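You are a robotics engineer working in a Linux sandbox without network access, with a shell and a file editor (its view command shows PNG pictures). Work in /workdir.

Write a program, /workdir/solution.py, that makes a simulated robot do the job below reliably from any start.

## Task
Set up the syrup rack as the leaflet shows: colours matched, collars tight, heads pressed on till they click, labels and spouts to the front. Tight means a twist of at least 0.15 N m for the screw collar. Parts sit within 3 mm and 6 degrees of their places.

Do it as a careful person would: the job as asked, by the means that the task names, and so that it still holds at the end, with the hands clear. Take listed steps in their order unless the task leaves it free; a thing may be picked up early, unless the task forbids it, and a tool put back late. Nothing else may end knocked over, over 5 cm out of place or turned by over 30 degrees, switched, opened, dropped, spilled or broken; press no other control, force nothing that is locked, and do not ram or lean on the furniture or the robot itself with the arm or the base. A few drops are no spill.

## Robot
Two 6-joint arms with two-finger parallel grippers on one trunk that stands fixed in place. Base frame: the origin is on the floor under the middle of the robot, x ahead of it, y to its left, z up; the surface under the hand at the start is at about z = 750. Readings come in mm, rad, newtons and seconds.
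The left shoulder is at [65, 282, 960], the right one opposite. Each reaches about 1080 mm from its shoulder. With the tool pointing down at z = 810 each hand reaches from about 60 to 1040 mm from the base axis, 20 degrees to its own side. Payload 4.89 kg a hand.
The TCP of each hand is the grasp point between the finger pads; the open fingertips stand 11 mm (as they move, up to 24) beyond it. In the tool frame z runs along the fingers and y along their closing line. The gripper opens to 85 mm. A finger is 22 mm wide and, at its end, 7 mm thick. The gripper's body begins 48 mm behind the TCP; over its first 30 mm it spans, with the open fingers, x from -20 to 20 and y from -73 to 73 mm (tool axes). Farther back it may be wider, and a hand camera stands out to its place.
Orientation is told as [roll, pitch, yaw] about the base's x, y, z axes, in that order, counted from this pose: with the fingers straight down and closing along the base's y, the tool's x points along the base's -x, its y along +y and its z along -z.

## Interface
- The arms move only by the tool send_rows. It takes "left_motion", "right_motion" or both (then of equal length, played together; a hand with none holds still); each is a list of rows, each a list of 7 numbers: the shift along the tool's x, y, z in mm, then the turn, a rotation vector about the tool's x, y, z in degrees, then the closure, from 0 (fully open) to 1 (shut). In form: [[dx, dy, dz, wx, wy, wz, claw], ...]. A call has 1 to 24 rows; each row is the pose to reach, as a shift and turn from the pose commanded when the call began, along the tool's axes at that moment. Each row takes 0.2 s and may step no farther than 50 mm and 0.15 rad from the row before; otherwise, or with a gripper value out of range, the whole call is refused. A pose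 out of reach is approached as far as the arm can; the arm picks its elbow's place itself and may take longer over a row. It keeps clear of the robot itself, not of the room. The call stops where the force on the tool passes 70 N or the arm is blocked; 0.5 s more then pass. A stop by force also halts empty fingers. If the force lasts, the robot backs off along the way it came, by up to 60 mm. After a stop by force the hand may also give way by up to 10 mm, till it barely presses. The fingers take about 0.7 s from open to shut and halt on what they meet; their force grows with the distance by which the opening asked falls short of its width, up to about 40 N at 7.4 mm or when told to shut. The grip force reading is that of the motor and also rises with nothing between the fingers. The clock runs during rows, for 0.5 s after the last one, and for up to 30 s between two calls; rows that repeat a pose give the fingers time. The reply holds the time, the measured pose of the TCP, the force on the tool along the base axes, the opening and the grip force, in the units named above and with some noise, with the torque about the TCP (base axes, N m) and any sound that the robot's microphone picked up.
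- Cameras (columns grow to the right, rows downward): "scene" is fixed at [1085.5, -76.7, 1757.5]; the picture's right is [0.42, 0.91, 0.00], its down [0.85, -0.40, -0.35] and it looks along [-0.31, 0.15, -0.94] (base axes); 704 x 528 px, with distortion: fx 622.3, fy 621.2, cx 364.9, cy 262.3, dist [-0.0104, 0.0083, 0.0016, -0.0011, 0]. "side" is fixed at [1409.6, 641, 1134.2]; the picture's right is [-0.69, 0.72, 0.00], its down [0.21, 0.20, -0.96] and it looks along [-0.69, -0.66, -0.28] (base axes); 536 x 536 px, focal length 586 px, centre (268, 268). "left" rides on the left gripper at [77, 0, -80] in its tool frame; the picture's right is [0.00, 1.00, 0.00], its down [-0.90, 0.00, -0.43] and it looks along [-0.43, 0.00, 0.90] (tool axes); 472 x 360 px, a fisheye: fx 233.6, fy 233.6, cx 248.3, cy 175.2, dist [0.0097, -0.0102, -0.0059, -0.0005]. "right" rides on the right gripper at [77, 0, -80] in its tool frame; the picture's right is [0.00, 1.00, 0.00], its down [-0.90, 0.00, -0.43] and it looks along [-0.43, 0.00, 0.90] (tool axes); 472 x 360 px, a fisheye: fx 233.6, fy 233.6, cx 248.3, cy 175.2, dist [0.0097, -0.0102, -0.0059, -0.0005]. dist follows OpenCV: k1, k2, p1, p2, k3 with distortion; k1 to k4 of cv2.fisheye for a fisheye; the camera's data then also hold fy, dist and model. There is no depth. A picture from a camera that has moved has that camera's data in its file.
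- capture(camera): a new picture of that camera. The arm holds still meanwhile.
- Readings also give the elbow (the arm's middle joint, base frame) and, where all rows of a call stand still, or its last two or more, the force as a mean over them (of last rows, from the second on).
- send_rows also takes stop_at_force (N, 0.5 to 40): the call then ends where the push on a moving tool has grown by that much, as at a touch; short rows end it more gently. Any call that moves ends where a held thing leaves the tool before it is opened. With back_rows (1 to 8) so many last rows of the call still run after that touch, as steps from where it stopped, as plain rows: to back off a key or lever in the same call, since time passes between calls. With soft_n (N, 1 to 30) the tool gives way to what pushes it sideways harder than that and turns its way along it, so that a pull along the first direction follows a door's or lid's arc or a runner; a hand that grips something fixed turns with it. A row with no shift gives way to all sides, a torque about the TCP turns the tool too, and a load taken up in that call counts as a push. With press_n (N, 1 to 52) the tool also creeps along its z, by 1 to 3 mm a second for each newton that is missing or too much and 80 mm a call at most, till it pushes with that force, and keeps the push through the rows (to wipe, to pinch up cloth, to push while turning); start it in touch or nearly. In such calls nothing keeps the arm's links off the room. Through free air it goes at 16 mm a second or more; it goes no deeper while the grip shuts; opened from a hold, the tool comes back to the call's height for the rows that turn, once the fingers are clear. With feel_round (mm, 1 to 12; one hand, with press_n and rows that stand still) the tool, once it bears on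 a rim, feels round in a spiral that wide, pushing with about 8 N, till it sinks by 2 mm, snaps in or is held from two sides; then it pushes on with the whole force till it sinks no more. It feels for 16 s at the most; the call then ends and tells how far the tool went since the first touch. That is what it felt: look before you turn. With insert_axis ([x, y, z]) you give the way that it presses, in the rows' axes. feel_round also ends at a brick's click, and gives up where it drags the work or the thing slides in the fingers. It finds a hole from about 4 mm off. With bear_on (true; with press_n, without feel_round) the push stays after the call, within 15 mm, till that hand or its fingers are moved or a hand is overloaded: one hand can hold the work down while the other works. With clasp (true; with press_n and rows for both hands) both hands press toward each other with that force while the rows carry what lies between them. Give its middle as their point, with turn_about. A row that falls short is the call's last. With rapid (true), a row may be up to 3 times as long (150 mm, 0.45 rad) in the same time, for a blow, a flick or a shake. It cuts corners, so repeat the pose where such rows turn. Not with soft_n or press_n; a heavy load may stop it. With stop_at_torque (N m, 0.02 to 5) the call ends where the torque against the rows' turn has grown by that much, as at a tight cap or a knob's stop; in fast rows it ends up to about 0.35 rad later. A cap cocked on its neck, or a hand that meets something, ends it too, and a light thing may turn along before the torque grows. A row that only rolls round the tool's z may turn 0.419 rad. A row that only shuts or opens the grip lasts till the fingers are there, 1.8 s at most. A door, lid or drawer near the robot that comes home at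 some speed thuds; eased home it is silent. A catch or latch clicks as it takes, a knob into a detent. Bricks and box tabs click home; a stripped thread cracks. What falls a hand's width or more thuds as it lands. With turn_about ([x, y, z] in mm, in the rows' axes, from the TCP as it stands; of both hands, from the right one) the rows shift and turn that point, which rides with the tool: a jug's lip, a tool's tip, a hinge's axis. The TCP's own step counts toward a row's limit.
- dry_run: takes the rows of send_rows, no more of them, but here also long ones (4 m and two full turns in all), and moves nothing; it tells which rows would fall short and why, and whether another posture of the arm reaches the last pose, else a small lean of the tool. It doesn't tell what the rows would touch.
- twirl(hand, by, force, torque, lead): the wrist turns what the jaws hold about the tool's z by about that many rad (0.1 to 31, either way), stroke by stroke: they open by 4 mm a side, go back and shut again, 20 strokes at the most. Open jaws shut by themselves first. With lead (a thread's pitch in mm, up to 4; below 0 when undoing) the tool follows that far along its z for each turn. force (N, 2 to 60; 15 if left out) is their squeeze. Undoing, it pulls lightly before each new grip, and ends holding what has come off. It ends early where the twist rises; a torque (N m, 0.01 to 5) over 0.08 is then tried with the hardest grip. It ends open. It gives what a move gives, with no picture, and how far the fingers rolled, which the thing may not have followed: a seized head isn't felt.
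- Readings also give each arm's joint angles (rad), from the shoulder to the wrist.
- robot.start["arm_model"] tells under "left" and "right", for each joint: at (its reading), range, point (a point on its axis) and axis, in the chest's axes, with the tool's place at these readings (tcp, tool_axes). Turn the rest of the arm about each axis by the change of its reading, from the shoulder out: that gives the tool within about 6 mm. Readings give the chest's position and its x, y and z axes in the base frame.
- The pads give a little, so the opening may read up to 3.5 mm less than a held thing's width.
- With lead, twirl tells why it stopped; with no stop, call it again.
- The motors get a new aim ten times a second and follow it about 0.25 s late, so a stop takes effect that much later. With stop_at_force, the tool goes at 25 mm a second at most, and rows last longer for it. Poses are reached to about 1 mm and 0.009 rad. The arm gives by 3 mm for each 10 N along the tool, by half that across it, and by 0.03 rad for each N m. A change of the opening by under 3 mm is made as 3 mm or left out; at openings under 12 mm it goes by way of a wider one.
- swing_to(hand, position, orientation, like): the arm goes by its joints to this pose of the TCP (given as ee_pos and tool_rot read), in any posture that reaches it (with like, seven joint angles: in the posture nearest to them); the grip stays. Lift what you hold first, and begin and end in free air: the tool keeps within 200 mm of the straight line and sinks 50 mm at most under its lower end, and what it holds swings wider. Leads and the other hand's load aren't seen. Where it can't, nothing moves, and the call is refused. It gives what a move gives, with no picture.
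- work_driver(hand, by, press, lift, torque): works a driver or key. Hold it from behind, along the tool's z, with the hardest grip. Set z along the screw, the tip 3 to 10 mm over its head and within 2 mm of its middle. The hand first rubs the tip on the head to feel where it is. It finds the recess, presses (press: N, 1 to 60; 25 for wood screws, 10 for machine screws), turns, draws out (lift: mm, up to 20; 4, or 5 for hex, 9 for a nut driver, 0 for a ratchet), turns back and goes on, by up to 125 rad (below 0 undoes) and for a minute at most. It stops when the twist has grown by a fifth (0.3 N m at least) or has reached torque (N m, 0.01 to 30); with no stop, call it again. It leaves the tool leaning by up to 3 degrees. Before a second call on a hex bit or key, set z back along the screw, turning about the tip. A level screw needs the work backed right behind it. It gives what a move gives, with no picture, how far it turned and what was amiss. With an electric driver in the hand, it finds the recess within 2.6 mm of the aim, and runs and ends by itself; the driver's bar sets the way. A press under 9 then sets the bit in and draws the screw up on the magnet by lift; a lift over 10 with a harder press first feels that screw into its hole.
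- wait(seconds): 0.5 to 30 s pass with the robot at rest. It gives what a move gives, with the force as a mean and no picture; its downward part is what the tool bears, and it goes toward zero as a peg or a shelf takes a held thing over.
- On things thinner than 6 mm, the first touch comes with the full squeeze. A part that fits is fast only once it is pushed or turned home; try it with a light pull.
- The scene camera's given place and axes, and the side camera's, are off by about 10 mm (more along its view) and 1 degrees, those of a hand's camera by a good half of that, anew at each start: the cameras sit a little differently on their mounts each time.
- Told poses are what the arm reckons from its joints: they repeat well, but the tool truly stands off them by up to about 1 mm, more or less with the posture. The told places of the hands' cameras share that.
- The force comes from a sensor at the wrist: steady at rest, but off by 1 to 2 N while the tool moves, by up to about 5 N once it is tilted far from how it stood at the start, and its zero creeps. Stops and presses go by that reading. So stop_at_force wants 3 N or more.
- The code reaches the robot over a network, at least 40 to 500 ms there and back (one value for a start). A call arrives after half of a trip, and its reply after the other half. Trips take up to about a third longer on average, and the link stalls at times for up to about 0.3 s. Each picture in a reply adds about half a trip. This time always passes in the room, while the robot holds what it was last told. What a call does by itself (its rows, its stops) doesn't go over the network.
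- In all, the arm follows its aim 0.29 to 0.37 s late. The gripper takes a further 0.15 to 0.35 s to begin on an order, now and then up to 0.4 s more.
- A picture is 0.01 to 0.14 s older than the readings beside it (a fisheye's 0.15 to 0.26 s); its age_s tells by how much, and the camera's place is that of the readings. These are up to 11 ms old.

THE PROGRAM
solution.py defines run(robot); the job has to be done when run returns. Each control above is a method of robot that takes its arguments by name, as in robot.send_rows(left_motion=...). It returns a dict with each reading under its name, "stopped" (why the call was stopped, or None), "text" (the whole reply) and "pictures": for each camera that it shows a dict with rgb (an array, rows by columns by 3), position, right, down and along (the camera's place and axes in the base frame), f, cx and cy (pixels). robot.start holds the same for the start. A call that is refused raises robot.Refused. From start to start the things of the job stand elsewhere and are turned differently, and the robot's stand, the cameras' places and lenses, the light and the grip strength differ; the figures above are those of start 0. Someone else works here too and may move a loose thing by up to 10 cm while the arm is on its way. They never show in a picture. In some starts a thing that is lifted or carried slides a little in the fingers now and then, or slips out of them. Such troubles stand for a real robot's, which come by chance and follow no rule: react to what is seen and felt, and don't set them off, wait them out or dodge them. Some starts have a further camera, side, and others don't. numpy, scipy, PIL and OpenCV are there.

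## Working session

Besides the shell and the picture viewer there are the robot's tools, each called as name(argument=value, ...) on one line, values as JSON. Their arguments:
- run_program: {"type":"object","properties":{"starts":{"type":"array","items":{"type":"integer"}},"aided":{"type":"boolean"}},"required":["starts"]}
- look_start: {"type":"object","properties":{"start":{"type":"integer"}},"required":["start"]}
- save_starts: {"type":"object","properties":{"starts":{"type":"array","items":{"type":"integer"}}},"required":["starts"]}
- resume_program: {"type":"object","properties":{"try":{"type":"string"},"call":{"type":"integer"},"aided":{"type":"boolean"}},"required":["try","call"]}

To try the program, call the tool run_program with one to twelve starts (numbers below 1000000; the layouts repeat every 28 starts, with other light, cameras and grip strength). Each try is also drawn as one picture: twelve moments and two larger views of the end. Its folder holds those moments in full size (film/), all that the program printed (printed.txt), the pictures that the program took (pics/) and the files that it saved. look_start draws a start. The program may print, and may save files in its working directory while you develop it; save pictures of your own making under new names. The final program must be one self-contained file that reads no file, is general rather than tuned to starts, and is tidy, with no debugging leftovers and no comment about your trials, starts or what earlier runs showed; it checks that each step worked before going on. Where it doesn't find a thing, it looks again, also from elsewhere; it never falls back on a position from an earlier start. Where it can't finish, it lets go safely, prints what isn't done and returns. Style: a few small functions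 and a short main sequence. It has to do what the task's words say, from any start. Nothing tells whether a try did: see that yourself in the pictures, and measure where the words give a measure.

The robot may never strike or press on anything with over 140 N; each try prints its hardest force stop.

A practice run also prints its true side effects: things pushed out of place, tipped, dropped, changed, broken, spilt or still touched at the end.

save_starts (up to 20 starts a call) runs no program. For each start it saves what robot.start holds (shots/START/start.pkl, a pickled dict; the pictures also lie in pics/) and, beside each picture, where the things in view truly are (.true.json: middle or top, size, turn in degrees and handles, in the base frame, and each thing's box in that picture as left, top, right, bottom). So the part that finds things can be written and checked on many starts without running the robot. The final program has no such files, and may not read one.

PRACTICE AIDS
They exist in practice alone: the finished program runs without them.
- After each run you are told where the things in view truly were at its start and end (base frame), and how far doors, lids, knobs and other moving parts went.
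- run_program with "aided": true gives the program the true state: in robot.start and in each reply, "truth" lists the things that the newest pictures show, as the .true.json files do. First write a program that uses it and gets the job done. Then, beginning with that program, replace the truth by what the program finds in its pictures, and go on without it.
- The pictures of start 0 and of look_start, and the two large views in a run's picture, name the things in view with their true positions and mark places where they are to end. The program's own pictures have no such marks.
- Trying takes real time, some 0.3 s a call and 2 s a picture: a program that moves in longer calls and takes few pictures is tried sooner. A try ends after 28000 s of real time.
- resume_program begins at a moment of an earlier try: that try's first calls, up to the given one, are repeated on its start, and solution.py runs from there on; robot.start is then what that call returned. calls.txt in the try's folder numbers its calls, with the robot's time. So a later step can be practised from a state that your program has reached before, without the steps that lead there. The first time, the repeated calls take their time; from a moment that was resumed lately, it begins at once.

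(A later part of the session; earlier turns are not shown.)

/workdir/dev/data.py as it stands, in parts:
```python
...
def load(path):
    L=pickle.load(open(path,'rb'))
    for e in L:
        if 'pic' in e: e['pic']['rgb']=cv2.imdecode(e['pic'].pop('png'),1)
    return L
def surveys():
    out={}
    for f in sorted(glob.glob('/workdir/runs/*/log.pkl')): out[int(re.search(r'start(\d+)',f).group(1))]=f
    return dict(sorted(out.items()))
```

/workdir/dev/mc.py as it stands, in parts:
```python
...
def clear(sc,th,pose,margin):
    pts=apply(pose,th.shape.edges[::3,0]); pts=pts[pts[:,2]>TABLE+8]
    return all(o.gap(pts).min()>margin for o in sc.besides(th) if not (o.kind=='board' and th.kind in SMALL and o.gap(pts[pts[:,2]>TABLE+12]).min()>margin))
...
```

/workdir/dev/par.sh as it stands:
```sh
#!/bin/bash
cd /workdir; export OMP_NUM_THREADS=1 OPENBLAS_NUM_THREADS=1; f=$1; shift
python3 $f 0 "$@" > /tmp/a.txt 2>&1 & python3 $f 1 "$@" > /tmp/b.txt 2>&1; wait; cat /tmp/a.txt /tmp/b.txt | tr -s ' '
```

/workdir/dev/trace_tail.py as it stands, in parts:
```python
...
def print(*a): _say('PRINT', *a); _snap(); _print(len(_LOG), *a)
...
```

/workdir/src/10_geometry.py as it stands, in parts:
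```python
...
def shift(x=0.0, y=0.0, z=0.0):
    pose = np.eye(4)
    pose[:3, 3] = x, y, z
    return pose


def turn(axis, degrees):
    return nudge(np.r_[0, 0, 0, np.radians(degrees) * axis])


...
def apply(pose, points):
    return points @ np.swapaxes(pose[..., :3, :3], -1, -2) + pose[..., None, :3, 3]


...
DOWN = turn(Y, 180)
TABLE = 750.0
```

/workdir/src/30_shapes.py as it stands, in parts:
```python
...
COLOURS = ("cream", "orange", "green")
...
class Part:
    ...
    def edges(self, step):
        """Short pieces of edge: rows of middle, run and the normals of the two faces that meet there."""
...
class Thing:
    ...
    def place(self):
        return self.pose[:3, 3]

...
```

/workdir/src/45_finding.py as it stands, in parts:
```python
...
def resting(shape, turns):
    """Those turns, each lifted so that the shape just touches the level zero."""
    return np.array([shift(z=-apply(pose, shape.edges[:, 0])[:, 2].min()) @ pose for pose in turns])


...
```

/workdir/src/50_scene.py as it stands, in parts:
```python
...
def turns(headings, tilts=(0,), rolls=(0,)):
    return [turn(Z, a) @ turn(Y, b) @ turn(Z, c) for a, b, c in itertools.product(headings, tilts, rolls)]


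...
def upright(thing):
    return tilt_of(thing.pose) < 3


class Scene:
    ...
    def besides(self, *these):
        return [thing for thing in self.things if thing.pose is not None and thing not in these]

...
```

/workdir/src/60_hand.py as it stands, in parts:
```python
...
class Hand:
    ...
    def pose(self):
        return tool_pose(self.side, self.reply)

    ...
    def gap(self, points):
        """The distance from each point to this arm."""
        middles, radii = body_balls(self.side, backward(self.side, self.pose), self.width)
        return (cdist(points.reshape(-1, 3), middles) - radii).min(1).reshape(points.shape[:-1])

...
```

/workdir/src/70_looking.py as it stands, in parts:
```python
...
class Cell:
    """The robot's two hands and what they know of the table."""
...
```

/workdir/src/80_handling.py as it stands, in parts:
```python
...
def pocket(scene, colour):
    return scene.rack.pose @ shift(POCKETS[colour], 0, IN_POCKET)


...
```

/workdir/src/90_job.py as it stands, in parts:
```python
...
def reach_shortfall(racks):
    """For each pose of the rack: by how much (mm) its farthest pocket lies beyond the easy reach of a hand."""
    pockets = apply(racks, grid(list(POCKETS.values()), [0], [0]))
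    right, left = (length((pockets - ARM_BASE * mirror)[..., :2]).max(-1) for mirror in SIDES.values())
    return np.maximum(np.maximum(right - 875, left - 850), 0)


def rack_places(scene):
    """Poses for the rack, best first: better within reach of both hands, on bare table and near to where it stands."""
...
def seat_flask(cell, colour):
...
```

View /workdir/runs/033_start1419/film.png

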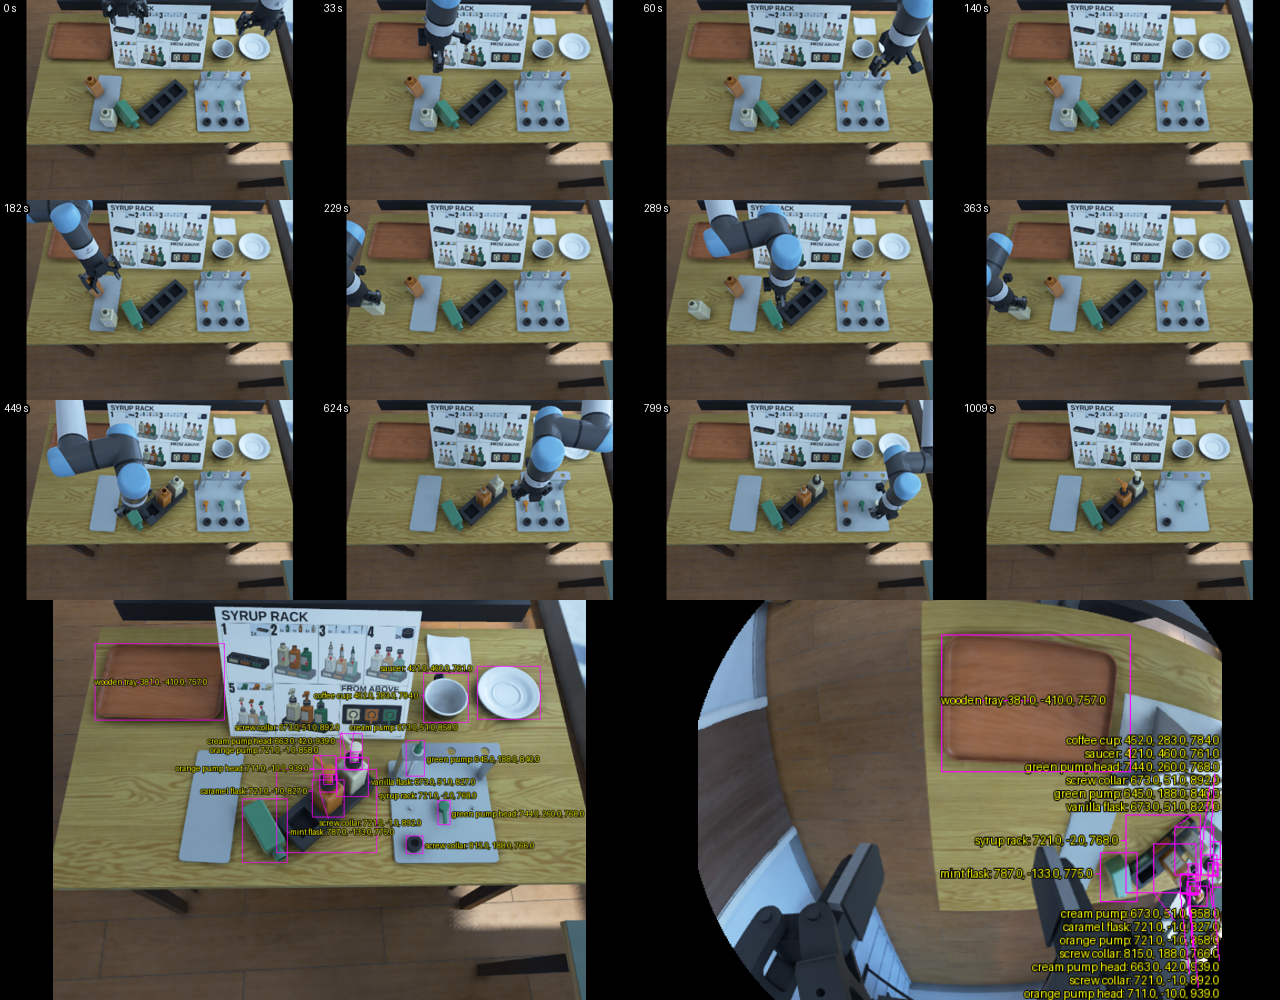

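```bash
cd /workdir; for d in runs/0[12]*_start* runs/03*_start*; do s=${d##*start}; if [ $((s % 28)) = 19 ] && [ -f $d/trace.txt ]; then echo "== $d"; awk '$1<135' $d/trace.txt | grep -E 'plan green flask -> (left|right)|!!|PRINT|leant' | cut -c1-200; fi; done; cat dev/mc.py; cat dev/mcf.sh
```

```text
== runs/015_start75
 51   !! MOVED mint flask [ 788. -156.  785.] -> [ 794. -164.  778.] yaw 129.0 86.0 tilt 90 93 in tool [-31.3   0.4   9. ] [-31.9  11.3  13.1]
 52 PRINT the fingers did not get the green flask
101  !! MOVED vanilla flask [ 808. -230.  825.] -> [ 808. -230.  866.] yaw 87.0 86.0 tilt 0 0 in tool [ 0.3  0.6 32. ] [ 0.2  0.7 35.9]
== runs/016_start75
 50   !! MOVED mint flask [ 788. -156.  785.] -> [ 794. -163.  778.] yaw 129.0 101.0 tilt 90 92 in tool [-33.   -0.5   8.9] [-32.6   9.9  14. ]
 51 PRINT the fingers did not get the green flask
 63   * send_rows {} [840.2, -127.9, 860.7] F [0.5, 0.0, -0.2] T [0.0, 0.07, -0.04] w 68.5 {'the right upper arm leant on something, up to 34 N': '', 'hardest press of base, trunk or arm so far': '34 
 65   * send_rows {} [835.4, -128.7, 841.3] F [0.3, -0.1, -0.4] T [-0.01, 0.06, -0.01] w 68.5 {'the right upper arm leant on something, up to 33 N': '', 'hardest press of base, trunk or arm so far': '
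 66   * send_rows {'stop_at_force': 6} [823.1, -144.1, 783.6] F [-0.1, -0.2, -0.5] T [-0.02, 0.03, -0.01] w 68.5 {'the right upper arm leant on something, up to 20 N': '', 'hardest press of base, trun
 97  !! MOVED vanilla flask [ 808. -230.  825.] -> [ 808. -230.  864.] yaw 87.0 86.0 tilt 0 1 in tool [ 1.4  0.6 30.9] [ 1.   0.5 36.8]
126  !! MOVED caramel flask [721.   0. 850.] -> [721.  -3. 827.] yaw -48.0 -47.0 tilt 1 0 in tool [ 2.3 -0.1 31.7] [-1.7 -3.  55.1]
== runs/021_start159
 51   !! MOVED mint flask [ 788. -156.  785.] -> [ 789. -159.  783.] yaw 128.0 126.0 tilt 90 90 in tool [-31.3   0.7   9.2] [-32.4   4.   10.6]
 52   !! MOVED mint flask [ 789. -159.  783.] -> [ 794. -165.  778.] yaw 126.0 86.0 tilt 90 92 in tool [-32.4   4.   10.6] [-31.9  13.   88.6]
 52 PRINT the fingers did not get the green flask
 64   * send_rows {} [839.3, -129.0, 860.1] F [-0.8, 0.0, 0.5] T [0.01, -0.11, 0.06] w 68.4 {'the right upper arm leant on something, up to 45 N': ''}
 66   * send_rows {} [834.6, -129.7, 837.4] F [-0.2, 0.6, 0.0] T [-0.04, -0.01, 0.06] w 68.4 {'the right upper arm leant on something, up to 45 N': ''}
 67   * send_rows {'stop_at_force': 6} [822.2, -143.9, 783.5] F [-0.1, 0.4, 0.6] T [-0.03, -0.03, 0.04] w 68.4 {'the right upper arm leant on something, up to 7 N': ''}
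== runs/025_start1027
 52 PRINT the fingers did not get the green flask
 71   !! MOVED mint flask [ 788. -157.  785.] -> [ 790. -161.  782.] yaw 128.0 125.0 tilt 90 90 in tool [-32.5  -0.    8.2] [-33.3   4.9  10.5]
 72   !! MOVED mint flask [ 790. -161.  782.] -> [ 794. -164.  778.] yaw 125.0 86.0 tilt 90 92 in tool [-33.3   4.9  10.5] [-31.8  10.1  88.3]
 72 PRINT the fingers did not get the green flask
 84   * send_rows {} [839.2, -125.4, 863.9] F [0.0, -0.6, 0.1] T [0.06, -0.02, -0.02] w 68.4 {'the right upper arm leant on something, up to 19 N': ''}
 86   * send_rows {} [835.7, -128.0, 846.9] F [0.2, -0.6, 0.2] T [0.07, 0.0, -0.02] w 68.4 {'the right upper arm leant on something, up to 18 N': ''}
== runs/026_start1027
== runs/033_start1419
 51    !! MOVED mint flask [ 787. -155.  785.] -> [ 787. -133.  775.] yaw 128.0 120.0 tilt 90 90 in tool [-8.3  0.1 12. ] [19.3 -7.8 60.3]
 51 PRINT Setback: the green flask slipped out of the fingers.
 78 PRINT Setback: no hand has a free grip on the green flask.
 87 PRINT Setback: no hand has a free grip on the green flask.
 98 PRINT Setback: no hand has a free grip on the green flask.
109 PRINT Setback: no hand has a free grip on the green flask.
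# planner on random layouts: mc.py PART FROM TO MODE
__name__='x'; exec(open('/workdir/dev/dry.py').read())
import builtins
def clear(sc,th,pose,margin):
    pts=apply(pose,th.shape.edges[::3,0]); pts=pts[pts[:,2]>TABLE+8]
    return all(o.gap(pts).min()>margin for o in sc.besides(th) if not (o.kind=='board' and th.kind in SMALL and o.gap(pts[pts[:,2]>TABLE+12]).min()>margin))
def layout(seed,mode):
    R=np.random.default_rng(seed); s=sorted(surveys())[seed%len(surveys())]
    poses,room=pickle.load(open(f'cache/found{s}.pkl','rb')); sc=Scene()
    for t,p in zip(sc.things,poses): t.pose=p
    tags=[]
    def move(t,r,rest=None,margin=6):
        for _ in range(200):
            a,d=R.uniform(0,6.3),r*np.sqrt(R.uniform())
            base=t.pose if rest is None else shift(*t.place[:2],TABLE+MAT)@rest
            p=shift(*base[:3,3]+[d*np.cos(a),d*np.sin(a),0])@turn(Z,R.uniform(0,360))@shift(*-base[:3,3])@base
            if clear(sc,t,p,margin) and p[0,3]<960: t.pose=p; return
    move(sc.rack,30,margin=15)
    for t in sc.flasks.values():
        if upright(t): move(t,60,margin=12)
    for t in [*sc.collars.values(),*sc.heads.values()]: move(t,90 if R.uniform()<0.2 else 25)
    if mode:
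        t=list(getattr(sc,mode+'s').values())[R.integers(3)]
        ways={'pump':turns([0],[85]),'collar':turns([0],[90]),'head':turns([0],[84],(13,167))+turns([0],[180])}[mode]
        k=R.integers(len(ways)); move(t,140,resting(t.shape,ways)[k],2); tags.append('%s tilt %.0f at %s'%(t,tilt_of(t.pose),t.place.round()))
    return s,[t.pose for t in sc.things],room,tags
if len(sys.argv)>3:
  mode=sys.argv[4] if len(sys.argv)>4 else ''
  for seed in (range(int(sys.argv[2]),int(sys.argv[3])) if sys.argv[2]!='=' else eval(sys.argv[3]))[int(sys.argv[1])::2]:
    s,poses,room,tags=layout(seed,mode); t0=time.time()
    print=lambda *a:STAT['log'].append('PRINT '+' '.join(map(str,a)))
    try: dry(poses,room)
    except Exception: STAT['log'].append('PRINT CRASH '+traceback.format_exc()[-100:].replace('\n',' '))
    del print
    odd=[x for x in dict.fromkeys(STAT['log']) if x.startswith(('PRINT','limit','gap')) or (mode and mode in x)]
    print(seed,s,'%.0fs'%(time.time()-t0),*tags,*odd,sep=' | ',flush=True)
#!/bin/bash
sed -e 's/PRINT //g; s/ | Not done.*/ FAIL/; s/no hand has a free grip on/NOGRIP/; s/| the [a-z ]* has to be taken anew//g; s/ tilt [0-9]* at//; s/\([lr]\):\(.\)[a-z]*_[a-z]*/\1\2/g' | cut -c1-150
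```

```bash
cd /workdir && cat > dev/mc4.py <<'EOF'
# a flask lying flat somewhere near the others or the rack: par.sh dev/mc4.py FROM TO | = "[seeds]"
import sys; _a=sys.argv; sys.argv=sys.argv[:1]
exec(open('/workdir/dev/mc2.py').read()); sys.argv=_a
def fcase(seed):
    R=np.random.default_rng(seed); s=19 if seed%3==0 else sorted(surveys())[seed%len(surveys())]
    poses,room=pickle.load(open(f'cache/found{s}.pkl','rb'))
    POSE.update(right=shift(420,-520,1130)@DOWN,left=shift(420,520,1130)@DOWN); W.update(left=85,right=85); STAT.update(rows=0,log=[])
    c=Cell(types.SimpleNamespace(start={},Refused=KeyError)); sc=c.scene; sc.room=room
    for t,p in zip(sc.things,poses): t.pose=p; t.sure=True
    k=2 if s==19 else R.integers(3); col=COLOURS[k]; t=sc.flasks[col]; a=t.place[:2].copy(); b=a
    if seed%3:
        if reach_shortfall(sc.rack.pose)>10:
            P,_=rack_places(types.SimpleNamespace(rack=sc.rack,room_at=sc.room_at,besides=lambda r:[t for t in sc.besides(r) if t.kind!='flask']))
            if len(P): sc.rack.pose=P[0]
        for j,cc in enumerate(COLOURS):
            f=sc.flasks[cc]
            if j<k: f.pose=pocket(sc,cc); f.home=True
            elif not upright(f) and j>k: f.pose=shift(720+60*j,-430-20*j,TABLE+68.7)
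        b=pocket(sc,col)[:2,3]
    rest=resting(t.shape,turns([0],[90]))[0]
    for _ in range(2000):
        xy=a+(b-a)*R.uniform(0,1.1)+R.normal(0,50 if seed%3 else 15,2)
        p=shift(*xy,TABLE+1.5)@turn(Z,R.uniform(0,360) if seed%3 else R.uniform(-10,45))@rest
        if clear(sc,t,p,1) and xy[0]<950: break
    t.pose=p; return c,t,col,s
for seed in (range(int(sys.argv[2]),int(sys.argv[3])) if sys.argv[2]!='=' else eval(sys.argv[3]))[int(sys.argv[1])::2]:
    c,t,col,s=fcase(seed); t0=time.time(); tag='L%d at %s h%d rackgap %d'%(s,t.place[:2].round(),np.degrees(np.arctan2(t.pose[1,2],t.pose[0,2])),c.scene.rack.gap(apply(t.pose,t.shape.edges[:,0])).min())
    ok=False; seen=[]
    for _ in range(14):
        try:
            if seat_flask(c,col): ok=True; break
        except Trouble as e:
            if 'free grip' in str(e): seen.append('NOGRIP'); break
            if 'anew' not in str(e): seen.append(str(e))
    print('OK  ' if ok else 'FAIL',seed,'%.0fs'%(time.time()-t0),tag,*dict.fromkeys(seen),'|',*[x for x in STAT['log'] if ':' in x or x.startswith(('gap','limit'))],flush=True)
EOF
timeout 560 dev/par.sh dev/mc4.py 0 90 > /tmp/mc4_a.txt; grep -c ^OK /tmp/mc4_a.txt; grep -v ^OK /tmp/mc4_a.txt | cut -c1-200
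```

```text
83
FAIL 26 0s L1 at [ 706. -147.] h-160 rackgap -7 NOGRIP |
FAIL 46 0s L23 at [717. -96.] h-23 rackgap -7 NOGRIP |
FAIL 52 0s L2 at [592. 117.] h42 rackgap -7 NOGRIP |
FAIL 54 1s L19 at [ 785. -137.] h21 rackgap 4 NOGRIP |
FAIL 86 0s L11 at [ 672. -112.] h123 rackgap -7 NOGRIP |
FAIL 61 0s L11 at [ 701. -106.] h156 rackgap -7 NOGRIP |
FAIL 69 1s L19 at [ 793. -116.] h30 rackgap -7 NOGRIP |
```

```bash
cd /workdir && ls src dev backups && wc -l src/*.py && cat src/85_moves.py
```

```text
backups:
final_v7.py
src_v10
src_v3
src_v3b
src_v4
src_v6
src_v7
src_v8_pinch
src_v9

dev:
base.py
build.py
data.py
drop_eval.py
dry.py
env.py
fall_cases.py
fall_eval.py
find_eval.py
handview.py
kin.py
lw.py
mc.py
mc2.py
mc3.py
mc4.py
mcf.sh
mk_bench.py
mk_drops.py
mont.py
par.sh
replay.py
rp.py
show.py
stage_tail.py
stage_tail_old.py
stage_tail_v9.py
stuck.py
sub.py
survey_tail.py
t10.py
t11.py
t11b.py
t12.py
t13.py
t14.py
t16.py
t17.py
t2.py
t20.py
t21.py
t22.py
t23.py
t24.py
t25.py
t26.py
t27.py
t28.py
t3.py
t30.py
t31.py
t32.py
t33.py
t34.py
t35.py
t36.py
t4.py
t5.py
t6.py
t7.py
t8.py
t9.py
t_cal.py
tr.sh
trace_tail.py
traced.txt
truth.py

src:
10_geometry.py
20_camera.py
30_shapes.py
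35_body.py
40_calibration.py
45_finding.py
50_scene.py
60_hand.py
70_looking.py
80_handling.py
85_moves.py
90_job.py
   74 src/10_geometry.py
   89 src/20_camera.py
  148 src/30_shapes.py
   89 src/35_body.py
   74 src/40_calibration.py
  197 src/45_finding.py
  136 src/50_scene.py
  157 src/60_hand.py
  166 src/70_looking.py
  195 src/80_handling.py
  180 src/85_moves.py
  288 src/90_job.py
 1793 total

# ---------------------------------------------------------------- taking and placing

LATTICE = grid(range(-3, 4), range(-3, 4)) @ [[1, 0, 0], [0.5, 0.866, 0]]
SPIRAL = LATTICE[np.argsort(length(LATTICE))[:37]]
POCKET_DEPTH = 28


def stand_by(hand, pose, opening):
    """Goes to where the fingers point at that pose from a little way off."""
    hand.opening = hand.parting = opening
    alone(hand).travel(pose @ shift(z=-STANDOFF))


def leave(hand, distance=STANDOFF):
    hand.let_go()
    hand.glide(hand.pose @ shift(z=-distance), 15)


def close_on(hand, thing, manner, grip, goal):
    """Comes in from the stand-off and shuts the fingers, which have to find the thing's width."""
    hand.glide(thing.pose @ grip @ shift(z=15 - STANDOFF))
    touched = hand.feel(thing.pose @ grip, 6, 5)
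    if not touched:
        hand.settle_at(thing.pose @ grip)
        if manner.low and hand.feel(shift(z=-10) @ hand.pose, 4, 1):
            hand.glide(shift(z=2.5) @ hand.pose)
            grip = inv(thing.pose) @ hand.pose
        hand.spread(0)
    if touched or not manner.widths[0] < hand.width < manner.widths[1]:
        thing.sure = False
        thing.failed_grips.append(thing.pose @ grip)
        thing.missed_at += [thing.place] * (hand.width < 3)
        leave(hand)
        raise Trouble(f"the fingers did not get the {thing}")
    hand.load, hand.hold, hand.manner, hand.origin, hand.goal = thing, inv(grip), manner, thing.pose, goal
    thing.vouched = False


def fetch(cell, thing, goals, costs, manners):
    """Picks the thing up so that it can be brought to one of the goals; gives the hand, or None if there is no way."""
    chosen, planned = plan(cell, thing, goals, costs, manners), thing.place
    if chosen:
        hand, manner, grip, goal = chosen
        try:
            stand_by(hand, thing.pose @ grip, manner.opening)
        except Trouble:
            thing.failed_grips.append(thing.pose @ grip)
            raise
        confirm(hand.scene, hand.look(), [thing])
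        if length(planned - thing.place) > 6:
            raise Trouble(f"the {thing} has shifted")
        close_on(hand, thing, manner, grip, goal)
        hand.glide(shift(z=manner.lift) @ hand.pose, 15)
        return hand


def push_free(cell, thing):
    """Slides the thing, or the rack that hems it in, with the tips of the shut fingers; tells whether a hand could try."""
    hand, pose, stroke, group = plan_push(cell, thing) or [None] * 4
    if hand:
        stand_by(hand, pose, 0)
        thing.sure = group[0].sure = False
        if not hand.feel(pose, 4, 3):
            hand.feel(shift(*stroke) @ pose, 5 if thing in group else 30)
            for each in group:
                each.pose = hand.pose @ inv(pose) @ shift(*-10 * unit(stroke)) @ each.pose
            hand.glide(shift(*-20 * unit(stroke)) @ hand.pose, 10)
        hand.glide(hand.pose @ shift(z=-STANDOFF), 15)
        hand.spread(BY_TOP[thing.kind].opening)
    return hand is not None


def move_aside(cell, thing):
    """Stands the thing upright on a free spot, or else lays it there; tells whether a hand could do so."""
    thing.stuck_in.append(thing.pose)
    for attitude in attitudes(thing):
        hand = fetch(cell, thing, *free_spots(cell.scene, thing, attitude), [BY_TOP[thing.kind], *ANYHOW[thing.kind]])
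        if hand:
            set_down(hand, hand.goal)
            return True
    return False


def stand_aside(cell, thing):
    """Gets a thing that can't be taken as it is to a better place; failing that it clears away a neighbour."""
    if move_aside(cell, thing) or (thing.kind in SMALL and push_free(cell, thing)):
        return
    for other in sorted(cell.scene.besides(thing), key=lambda other: length(other.place - thing.place)):
        loose = other.kind in ANYHOW and other.sure and not other.home and len(other.stuck_in) < 1 + (other.kind == "flask")
        if loose and length(other.place - thing.place) < 200 and move_aside(cell, other):
            return
    thing.sure = False
    raise DeadEnd(f"no hand has a free grip on the {thing}")


def take(cell, thing, goals):
    """Gets the thing into a hand that can bring it to one of the goals; gives the hand and that goal."""
    hand, costs, manner = cell.holder(thing), np.zeros(len(goals)), BY_TOP[thing.kind]
    if hand:
        goal = easiest(hand, goals, costs)
        if goal is not None and hand.manner is manner:
            hand.goal = goal
            return alone(hand), goal
        put_away(hand)
    else:
        hand = fetch(cell, thing, goals, costs, [manner])
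        if hand:
            return hand, hand.goal
        stand_aside(cell, thing)
    raise Trouble(f"the {thing} has to be taken anew")


def lower(hand, goal, start, beyond):
    """Brings the load straight down from that height over its goal till it touches; tells how high it is then."""
    hand.settle_at(shift(z=start) @ goal @ inv(hand.hold))
    if not hand.feel(shift(z=-start - beyond) @ hand.pose, 16 if hand.load.kind == "rack" else 5):
        hand.glide(shift(z=start + beyond) @ hand.pose, 15)
        hand.scene.rack.sure = hand.load is hand.scene.rack
        raise Trouble(f"there is nothing under the {hand.load}")
    return hand.load.place[2] - goal[2, 3]


def gauge(hand, goal, start, aside, rim):
    """Touches the rim beside the load's place, of known height, and so feels how far the load has slid in the fingers."""
    height = lower(hand, shift(*aside * hand.pose[:3, 1]) @ goal, start, 0)
    hand.load.pose = shift(z=rim - height) @ hand.load.pose
    hand.hold = inv(hand.pose) @ hand.load.pose


def feel_in(hand, goal, start, sunk, offsets):
    """Lowers the load at spots round about its goal; tells whether it got below the height sunk at one of them."""
    for offset in offsets:
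        height = lower(hand, shift(*offset) @ goal, start, 5.5)
        if height < sunk:
            return True
        start = min(start, height + 3)
    return False


def insert(hand, goal, start, sunk, pitch, under):
    """Lowers the load into its place. If it meets a rim, a look makes sure of what is under it before it feels about."""
    part, before = hand.load, under[0].place
    if feel_in(hand, goal, start, sunk, pitch * SPIRAL[:7 if part.kind == "head" else 1]):
        return
    hand.glide(shift(z=goal[2, 3] + start - part.place[2]) @ hand.pose, 15)
    confirm(hand.scene, hand.look(), under)
    goal = shift(*under[0].place - before) @ goal
    if part.kind == "flask":
        gauge(hand, goal, start, 9, POCKET_DEPTH)
        start = POCKET_DEPTH + 4
    if not feel_in(hand, goal, start, sunk, pitch * SPIRAL):
        put_away(hand)
        raise Trouble(f"the {part} does not go into its place")


def set_down(hand, goal):
    thing, in_stand = hand.load, hand.load.kind == "pump" and tilt_of(goal) < 10
    start = 145 if in_stand else 60 if thing.kind == "flask" else 30
    hand.travel(shift(z=start + 5) @ goal @ inv(hand.hold))
    if in_stand:
        feel_in(hand, goal, start, 30, 1.5 * SPIRAL)
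    lower(hand, goal, min(start, thing.place[2] - goal[2, 3] + 2), 14)
    leave(hand)
    thing.pose, thing.sure = goal, False


def put_away(hand):
    """Sets the load down where it is safe and out of the way, or else where it came from."""
    thing = hand.load
    if thing.fast:
        return leave(hand)
    goal = None if thing.kind in ("rack", "pump") else easiest(hand, *free_spots(hand.scene, thing))
    set_down(alone(hand), hand.origin if goal is None else goal)


def empty_hands(cell, keep=None):
    for hand in cell.hands:
        if hand.load and (hand.load is not keep or keep.fast):
            put_away(hand)
```

```bash
cd /workdir && cat src/90_job.py && cat dev/mc4.py && cat dev/par.sh
```

```text
# ---------------------------------------------------------------- the steps of the leaflet
# Each step does the next thing that is needed, and answers True once it finds its work done.

LOOSE = 5  # how much higher a collar sits before it is screwed on
ON_STEM = 11  # how much higher a head is when the rim of its skirt rests on the stem
TWIST = 0.28


def right_flask(cell, colour):
    flask = cell.scene.flasks[colour]
    empty_hands(cell)
    cell.know(cell.scene.rack)
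    cell.know(flask)
    return upright(flask) or stand_aside(cell, flask)


def reach_shortfall(racks):
    """For each pose of the rack: by how much (mm) its farthest pocket lies beyond the easy reach of a hand."""
    pockets = apply(racks, grid(list(POCKETS.values()), [0], [0]))
    right, left = (length((pockets - ARM_BASE * mirror)[..., :2]).max(-1) for mirror in SIDES.values())
    return np.maximum(np.maximum(right - 875, left - 850), 0)


def rack_places(scene):
    """Poses for the rack, best first: better within reach of both hands, on bare table and near to where it stands."""
    rack = scene.rack
    ways = grid(np.arange(-160, 161, 8), np.arange(-160, 161, 8), np.arange(-90, 91, 6))
    poses = np.array([shift(x, y) @ rack.pose @ turn(Z, angle) for x, y, angle in ways])
    outline = grid(np.linspace(-115, 115, 13), [-43, 0, 43], [0])
    shortfall, room = reach_shortfall(poses), scene.room_at(apply(poses, outline)).min(1)
    costs = shortfall / 4 + length(ways[:, :2]) / 100 + np.abs(ways[:, 2]) / 90 + np.maximum(20 - room, 0) / 10
    usable, found = (room >= 10) & (shortfall < reach_shortfall(rack.pose) - 10), []
    for k in np.argsort(np.where(usable, costs, np.inf))[:min(600, usable.sum())]:
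        way = apply(np.array(between(rack.pose, poses[k], 30)), outline) + 12 * Z
        if len(found) < 20 and min(other.gap(way[len(way) // 3:]).min() for other in scene.besides(rack)) > 8:
            found.append(k)
    return poses[found], costs[found]


def set_up_rack(cell):
    """Brings the rack within reach of both hands, unless it is so already."""
    rack = cell.scene.rack
    empty_hands(cell)
    cell.know(rack)
    poses, costs = rack_places(cell.scene) if reach_shortfall(rack.pose) > 10 else ([], [])
    hand = fetch(cell, rack, poses, costs, [BY_TOP["rack"]])
    if not hand:
        return True
    hand.glide(shift(z=20) @ hand.goal @ inv(hand.hold), 15)
    lower(hand, hand.goal, 16, 8)
    release(hand, hand.goal, [rack])


def sits(part, goal, slack=3):
    """Whether the part is at its goal, or not yet all the way down."""
    off = part.place - goal[:3, 3]
    return length(off[:2]) < 6 and -6 < off[2] < 16 and tilt_of(part.pose) < slack


def release(hand, goal, *groups):
    """Lets the load go at its goal, and looks whether it and the things with it are as they should be."""
    part = hand.load
    leave(hand)
    part.pose = goal
    view = hand.look()
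    try:
        for things in groups:
            confirm(hand.scene, view, things)
    except Trouble:
        part.sure = part.fast
        raise


def seat_flask(cell, colour):
    scene, flask = cell.scene, cell.scene.flasks[colour]
    empty_hands(cell, flask)
    cell.know(scene.rack)
    cell.know(flask)
    goal, held = pocket(scene, colour), cell.holder(flask)
    flask.home = not held and sits(flask, goal) and abs(heading_of(inv(goal) @ flask.pose)) < 12
    if flask.home:
        return True
    if not held and not upright(flask):
        return stand_aside(cell, flask)
    hand, goal = take(cell, flask, [goal])
    hand.travel(shift(z=110) @ goal @ inv(hand.hold))
    under = [scene.rack, *scene.riders()]
    confirm(scene, hand.look(), under)
    insert(hand, pocket(scene, colour), 80, 12, 1.4, under)
    release(hand, pocket(scene, colour), under, [flask])


def bring(cell, part, colour, rise, spins):
    """Takes the part and holds it over its flask; gives the hand and the part's goal as measured from there."""
    scene = cell.scene
    aim = seat(scene, part, colour)
    hand, goal = take(cell, part, [aim @ spin for spin in spins])
    hand.travel(shift(z=rise) @ goal @ inv(hand.hold))
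    confirm(scene, hand.look(), scene.stack(colour))
    return hand, seat(scene, part, colour) @ inv(aim) @ goal


def is_home(cell, part, colour):
    empty_hands(cell, part)
    cell.know(cell.scene.rack)
    cell.know(part)
    part.home = part.fast or (not cell.holder(part) and sits(part, seat(cell.scene, part, colour), 12))
    return part.home


def insert_pump(cell, colour):
    pump = cell.scene.pumps[colour]
    if is_home(cell, pump, colour):
        return True
    hand, goal = bring(cell, pump, colour, 150, turns(circle(30)))
    under = cell.scene.stack(colour)
    insert(hand, goal, 140, 30, 1.5, under)
    release(hand, goal, under + [pump])


def put_on_collar(cell, collar, colour):
    hand, goal = bring(cell, collar, colour, 80, turns(circle(30)))
    under = cell.scene.stack(colour)
    insert(hand, goal, 66, 30, 1.5, under)
    height = collar.place[2] - goal[2, 3]
    if height > LOOSE + 4:  # it has caught on the pump's shoulder, where it might tip
        feel_in(hand, shift(z=-height) @ collar.pose, height + 3, height - 5, 1.2 * np.roll(SPIRAL[:19], -1, 0))
    release(hand, shift(z=LOOSE) @ goal, under + [collar])


def tighten_collar(cell, collar, colour):
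    scene = cell.scene
    goal = shift(z=LOOSE + 17) @ seat(scene, collar, colour)
    hand, pose = from_above(cell, goal, BY_TOP["collar"], scene.besides(collar))
    stand_by(hand, pose, BY_TOP["collar"].opening)
    confirm(scene, hand.look(), scene.stack(colour))
    pose[:2, 3] = collar.place[:2]
    if hand.feel(pose, 6, 5):
        leave(hand)
        raise Trouble(f"something is in the way over the {scene.flasks[colour]}")
    hand.reply = hand.robot.twirl(hand=hand.side, by=18, force=20, torque=TWIST, lead=3)
    collar.fast = "twist" in (hand.reply["stopped"] or "")
    leave(hand)
    collar.pose = seat(scene, collar, colour) @ shift(z=0 if collar.fast else LOOSE)
    confirm(scene, hand.look(), scene.stack(colour))


def fit_collar(cell, colour):
    collar = cell.scene.collars[colour]
    if not is_home(cell, collar, colour):
        return put_on_collar(cell, collar, colour)
    return collar.fast or tighten_collar(cell, collar, colour)


def press(hand, force):
    """Presses straight down and eases off again."""
    free = hand.push
    hand.feel(shift(z=-30) @ hand.pose, min(force, 40), 2)
    if force > 40:
        hand.send([hand.pose] * 8, press_n=force)
    for _ in range(4):
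        if hand.push > free + 3:
            hand.glide(shift(z=(hand.push - free) / 2.4) @ hand.pose, 8)


def aim_at_stem(hand, goal, colour):
    """Finds the stem's height by touch and then, from just above it, the head's place over it; gives the head's goal."""
    scene, head = hand.scene, hand.load
    gauge(hand, goal, ON_STEM + 15, 5, ON_STEM)
    hand.settle_at(shift(z=ON_STEM + 3) @ goal @ inv(hand.hold))
    view, (_, *under) = hand.look(), scene.stack(colour)
    sight_head(view, head)
    hand.hold = inv(hand.pose) @ head.pose
    motion, _ = refit(view, under, [head], 3)
    for thing in under:
        thing.pose = motion @ thing.pose
    return seat(scene, head, colour)


def face_front(hand, goal):
    """Turns the head in the fingers about its own axis till the spout points to the front."""
    head = hand.load
    hand.glide(head.pose @ turn(Z, heading_of(inv(head.pose) @ goal)) @ inv(hand.hold), 12)


def check_head(hand, head, colour):
    """Lets the head go and looks whether it stays on its stem, and how it is turned."""
    if hand.load:
        leave(hand)
    head.pose = shift(*seat(hand.scene, head, colour)[:3, 3] + 6 * (not head.fast) * Z) @ turn(Z, heading_of(head.pose))
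    if sight_head(hand.look(), head) < HINT and not head.fast:
        head.sure, head.home = False, False
        raise Trouble(f"the {head} did not stay on its stem")


def put_on_head(cell, head, colour):
    hand, goal = bring(cell, head, colour, 60, [np.eye(4)])
    goal = aim_at_stem(hand, goal, colour)
    insert(hand, goal, ON_STEM + 3, ON_STEM - 2.1, 1.0, cell.scene.stack(colour)[1:])
    sight_head(hand.look(), head)
    hand.hold = inv(hand.pose) @ head.pose
    face_front(hand, goal)
    press(hand, 40)
    check_head(hand, head, colour)


def press_head(cell, head, colour):
    """Presses on the head's top with the tips of the shut fingers, and feels whether it is then all the way down."""
    tips_on_top = shift(z=12 + 24) @ seat(cell.scene, head, colour)
    hand, home = from_above(cell, tips_on_top, BY_TOP["head"], cell.scene.besides(head))
    stand_by(hand, home, 0)
    for hard in (True, False):
        touched = hand.feel(shift(z=-5) @ home, 5)
        if touched and hard:
            press(hand, 50)
            hand.glide(shift(z=5) @ hand.pose, 8)
    head.fast = touched and hand.pose[2, 3] - home[2, 3] < 2.5
    hand.glide(shift(z=STANDOFF - 15) @ home, 15)
    hand.spread(BY_TOP["head"].opening)
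    check_head(hand, head, colour)


def turn_head(cell, head, colour):
    goal = seat(cell.scene, head, colour)
    hand, manner, grip, _ = plan(cell, head, [goal], [0], [BY_TOP["head"]]) or [None] * 4
    if hand is None:
        raise Trouble(f"no hand has a free grip on the {head}")
    stand_by(hand, head.pose @ grip, manner.opening)
    sight_head(hand.look(), head)
    if abs(heading_of(inv(goal) @ head.pose)) > 3:
        close_on(hand, head, manner, grip, goal)
        face_front(hand, goal)
        check_head(hand, head, colour)


def fit_head(cell, colour):
    head = cell.scene.heads[colour]
    if not is_home(cell, head, colour):
        return put_on_head(cell, head, colour)
    if not head.fast:
        return press_head(cell, head, colour)
    return abs(heading_of(inv(cell.scene.rack.pose) @ head.pose)) < 3.5 or turn_head(cell, head, colour)


def clear_hands(cell):
    empty_hands(cell)
    for hand in cell.hands:
        park(hand)
    return True


# ---------------------------------------------------------------- the job

def persist(step, cell, *arguments):
    """Repeats the step till its work is done; tells whether that came about."""
    patience = 16
    while patience > 0:
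        patience -= 1
        try:
            if step(cell, *arguments):
                return True
        except (Trouble, cell.robot.Refused) as trouble:
            print(f"Setback: {trouble}.")
            patience -= 3 * isinstance(trouble, DeadEnd)
    return False


def assemble(cell):
    for colour in COLOURS:
        persist(right_flask, cell, colour)
    persist(set_up_rack, cell)
    colours = COLOURS
    for step, part in ((seat_flask, "flask"), (insert_pump, "pump"), (fit_collar, "collar"), (fit_head, "head")):
        done = [colour for colour in colours if persist(step, cell, colour)]
        for colour in set(colours) - set(done):
            print(f"Not done: the {colour} set, from its {part} on.")
        colours = done


def run(robot):
    cell = Cell(robot)
    if persist(Cell.get_to_know, cell):
        assemble(cell)
    else:
        print("Not done: the whole rack, since the table could not be looked over.")
    if not persist(clear_hands, cell):
        print("Not done: the hands are not clear.")
# a flask lying flat somewhere near the others or the rack: par.sh dev/mc4.py FROM TO | = "[seeds]"
import sys; _a=sys.argv; sys.argv=sys.argv[:1]
exec(open('/workdir/dev/mc2.py').read()); sys.argv=_a
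def fcase(seed):
    R=np.random.default_rng(seed); s=19 if seed%3==0 else sorted(surveys())[seed%len(surveys())]
    poses,room=pickle.load(open(f'cache/found{s}.pkl','rb'))
    POSE.update(right=shift(420,-520,1130)@DOWN,left=shift(420,520,1130)@DOWN); W.update(left=85,right=85); STAT.update(rows=0,log=[])
    c=Cell(types.SimpleNamespace(start={},Refused=KeyError)); sc=c.scene; sc.room=room
    for t,p in zip(sc.things,poses): t.pose=p; t.sure=True
    k=2 if s==19 else R.integers(3); col=COLOURS[k]; t=sc.flasks[col]; a=t.place[:2].copy(); b=a
    if seed%3:
        if reach_shortfall(sc.rack.pose)>10:
            P,_=rack_places(types.SimpleNamespace(rack=sc.rack,room_at=sc.room_at,besides=lambda r:[t for t in sc.besides(r) if t.kind!='flask']))
            if len(P): sc.rack.pose=P[0]
        for j,cc in enumerate(COLOURS):
            f=sc.flasks[cc]
            if j<k: f.pose=pocket(sc,cc); f.home=True
            elif not upright(f) and j>k: f.pose=shift(720+60*j,-430-20*j,TABLE+68.7)
        b=pocket(sc,col)[:2,3]
    rest=resting(t.shape,turns([0],[90]))[0]
    for _ in range(2000):
        xy=a+(b-a)*R.uniform(0,1.1)+R.normal(0,50 if seed%3 else 15,2)
        p=shift(*xy,TABLE+1.5)@turn(Z,R.uniform(0,360) if seed%3 else R.uniform(-10,45))@rest
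        if clear(sc,t,p,1) and xy[0]<950: break
    t.pose=p; return c,t,col,s
for seed in (range(int(sys.argv[2]),int(sys.argv[3])) if sys.argv[2]!='=' else eval(sys.argv[3]))[int(sys.argv[1])::2]:
    c,t,col,s=fcase(seed); t0=time.time(); tag='L%d at %s h%d rackgap %d'%(s,t.place[:2].round(),np.degrees(np.arctan2(t.pose[1,2],t.pose[0,2])),c.scene.rack.gap(apply(t.pose,t.shape.edges[:,0])).min())
    ok=False; seen=[]
    for _ in range(14):
        try:
            if seat_flask(c,col): ok=True; break
        except Trouble as e:
            if 'free grip' in str(e): seen.append('NOGRIP'); break
            if 'anew' not in str(e): seen.append(str(e))
    print('OK  ' if ok else 'FAIL',seed,'%.0fs'%(time.time()-t0),tag,*dict.fromkeys(seen),'|',*[x for x in STAT['log'] if ':' in x or x.startswith(('gap','limit'))],flush=True)
#!/bin/bash
cd /workdir; export OMP_NUM_THREADS=1 OPENBLAS_NUM_THREADS=1; f=$1; shift
python3 $f 0 "$@" > /tmp/a.txt 2>&1 & python3 $f 1 "$@" > /tmp/b.txt 2>&1; wait; cat /tmp/a.txt /tmp/b.txt | tr -s ' '
```

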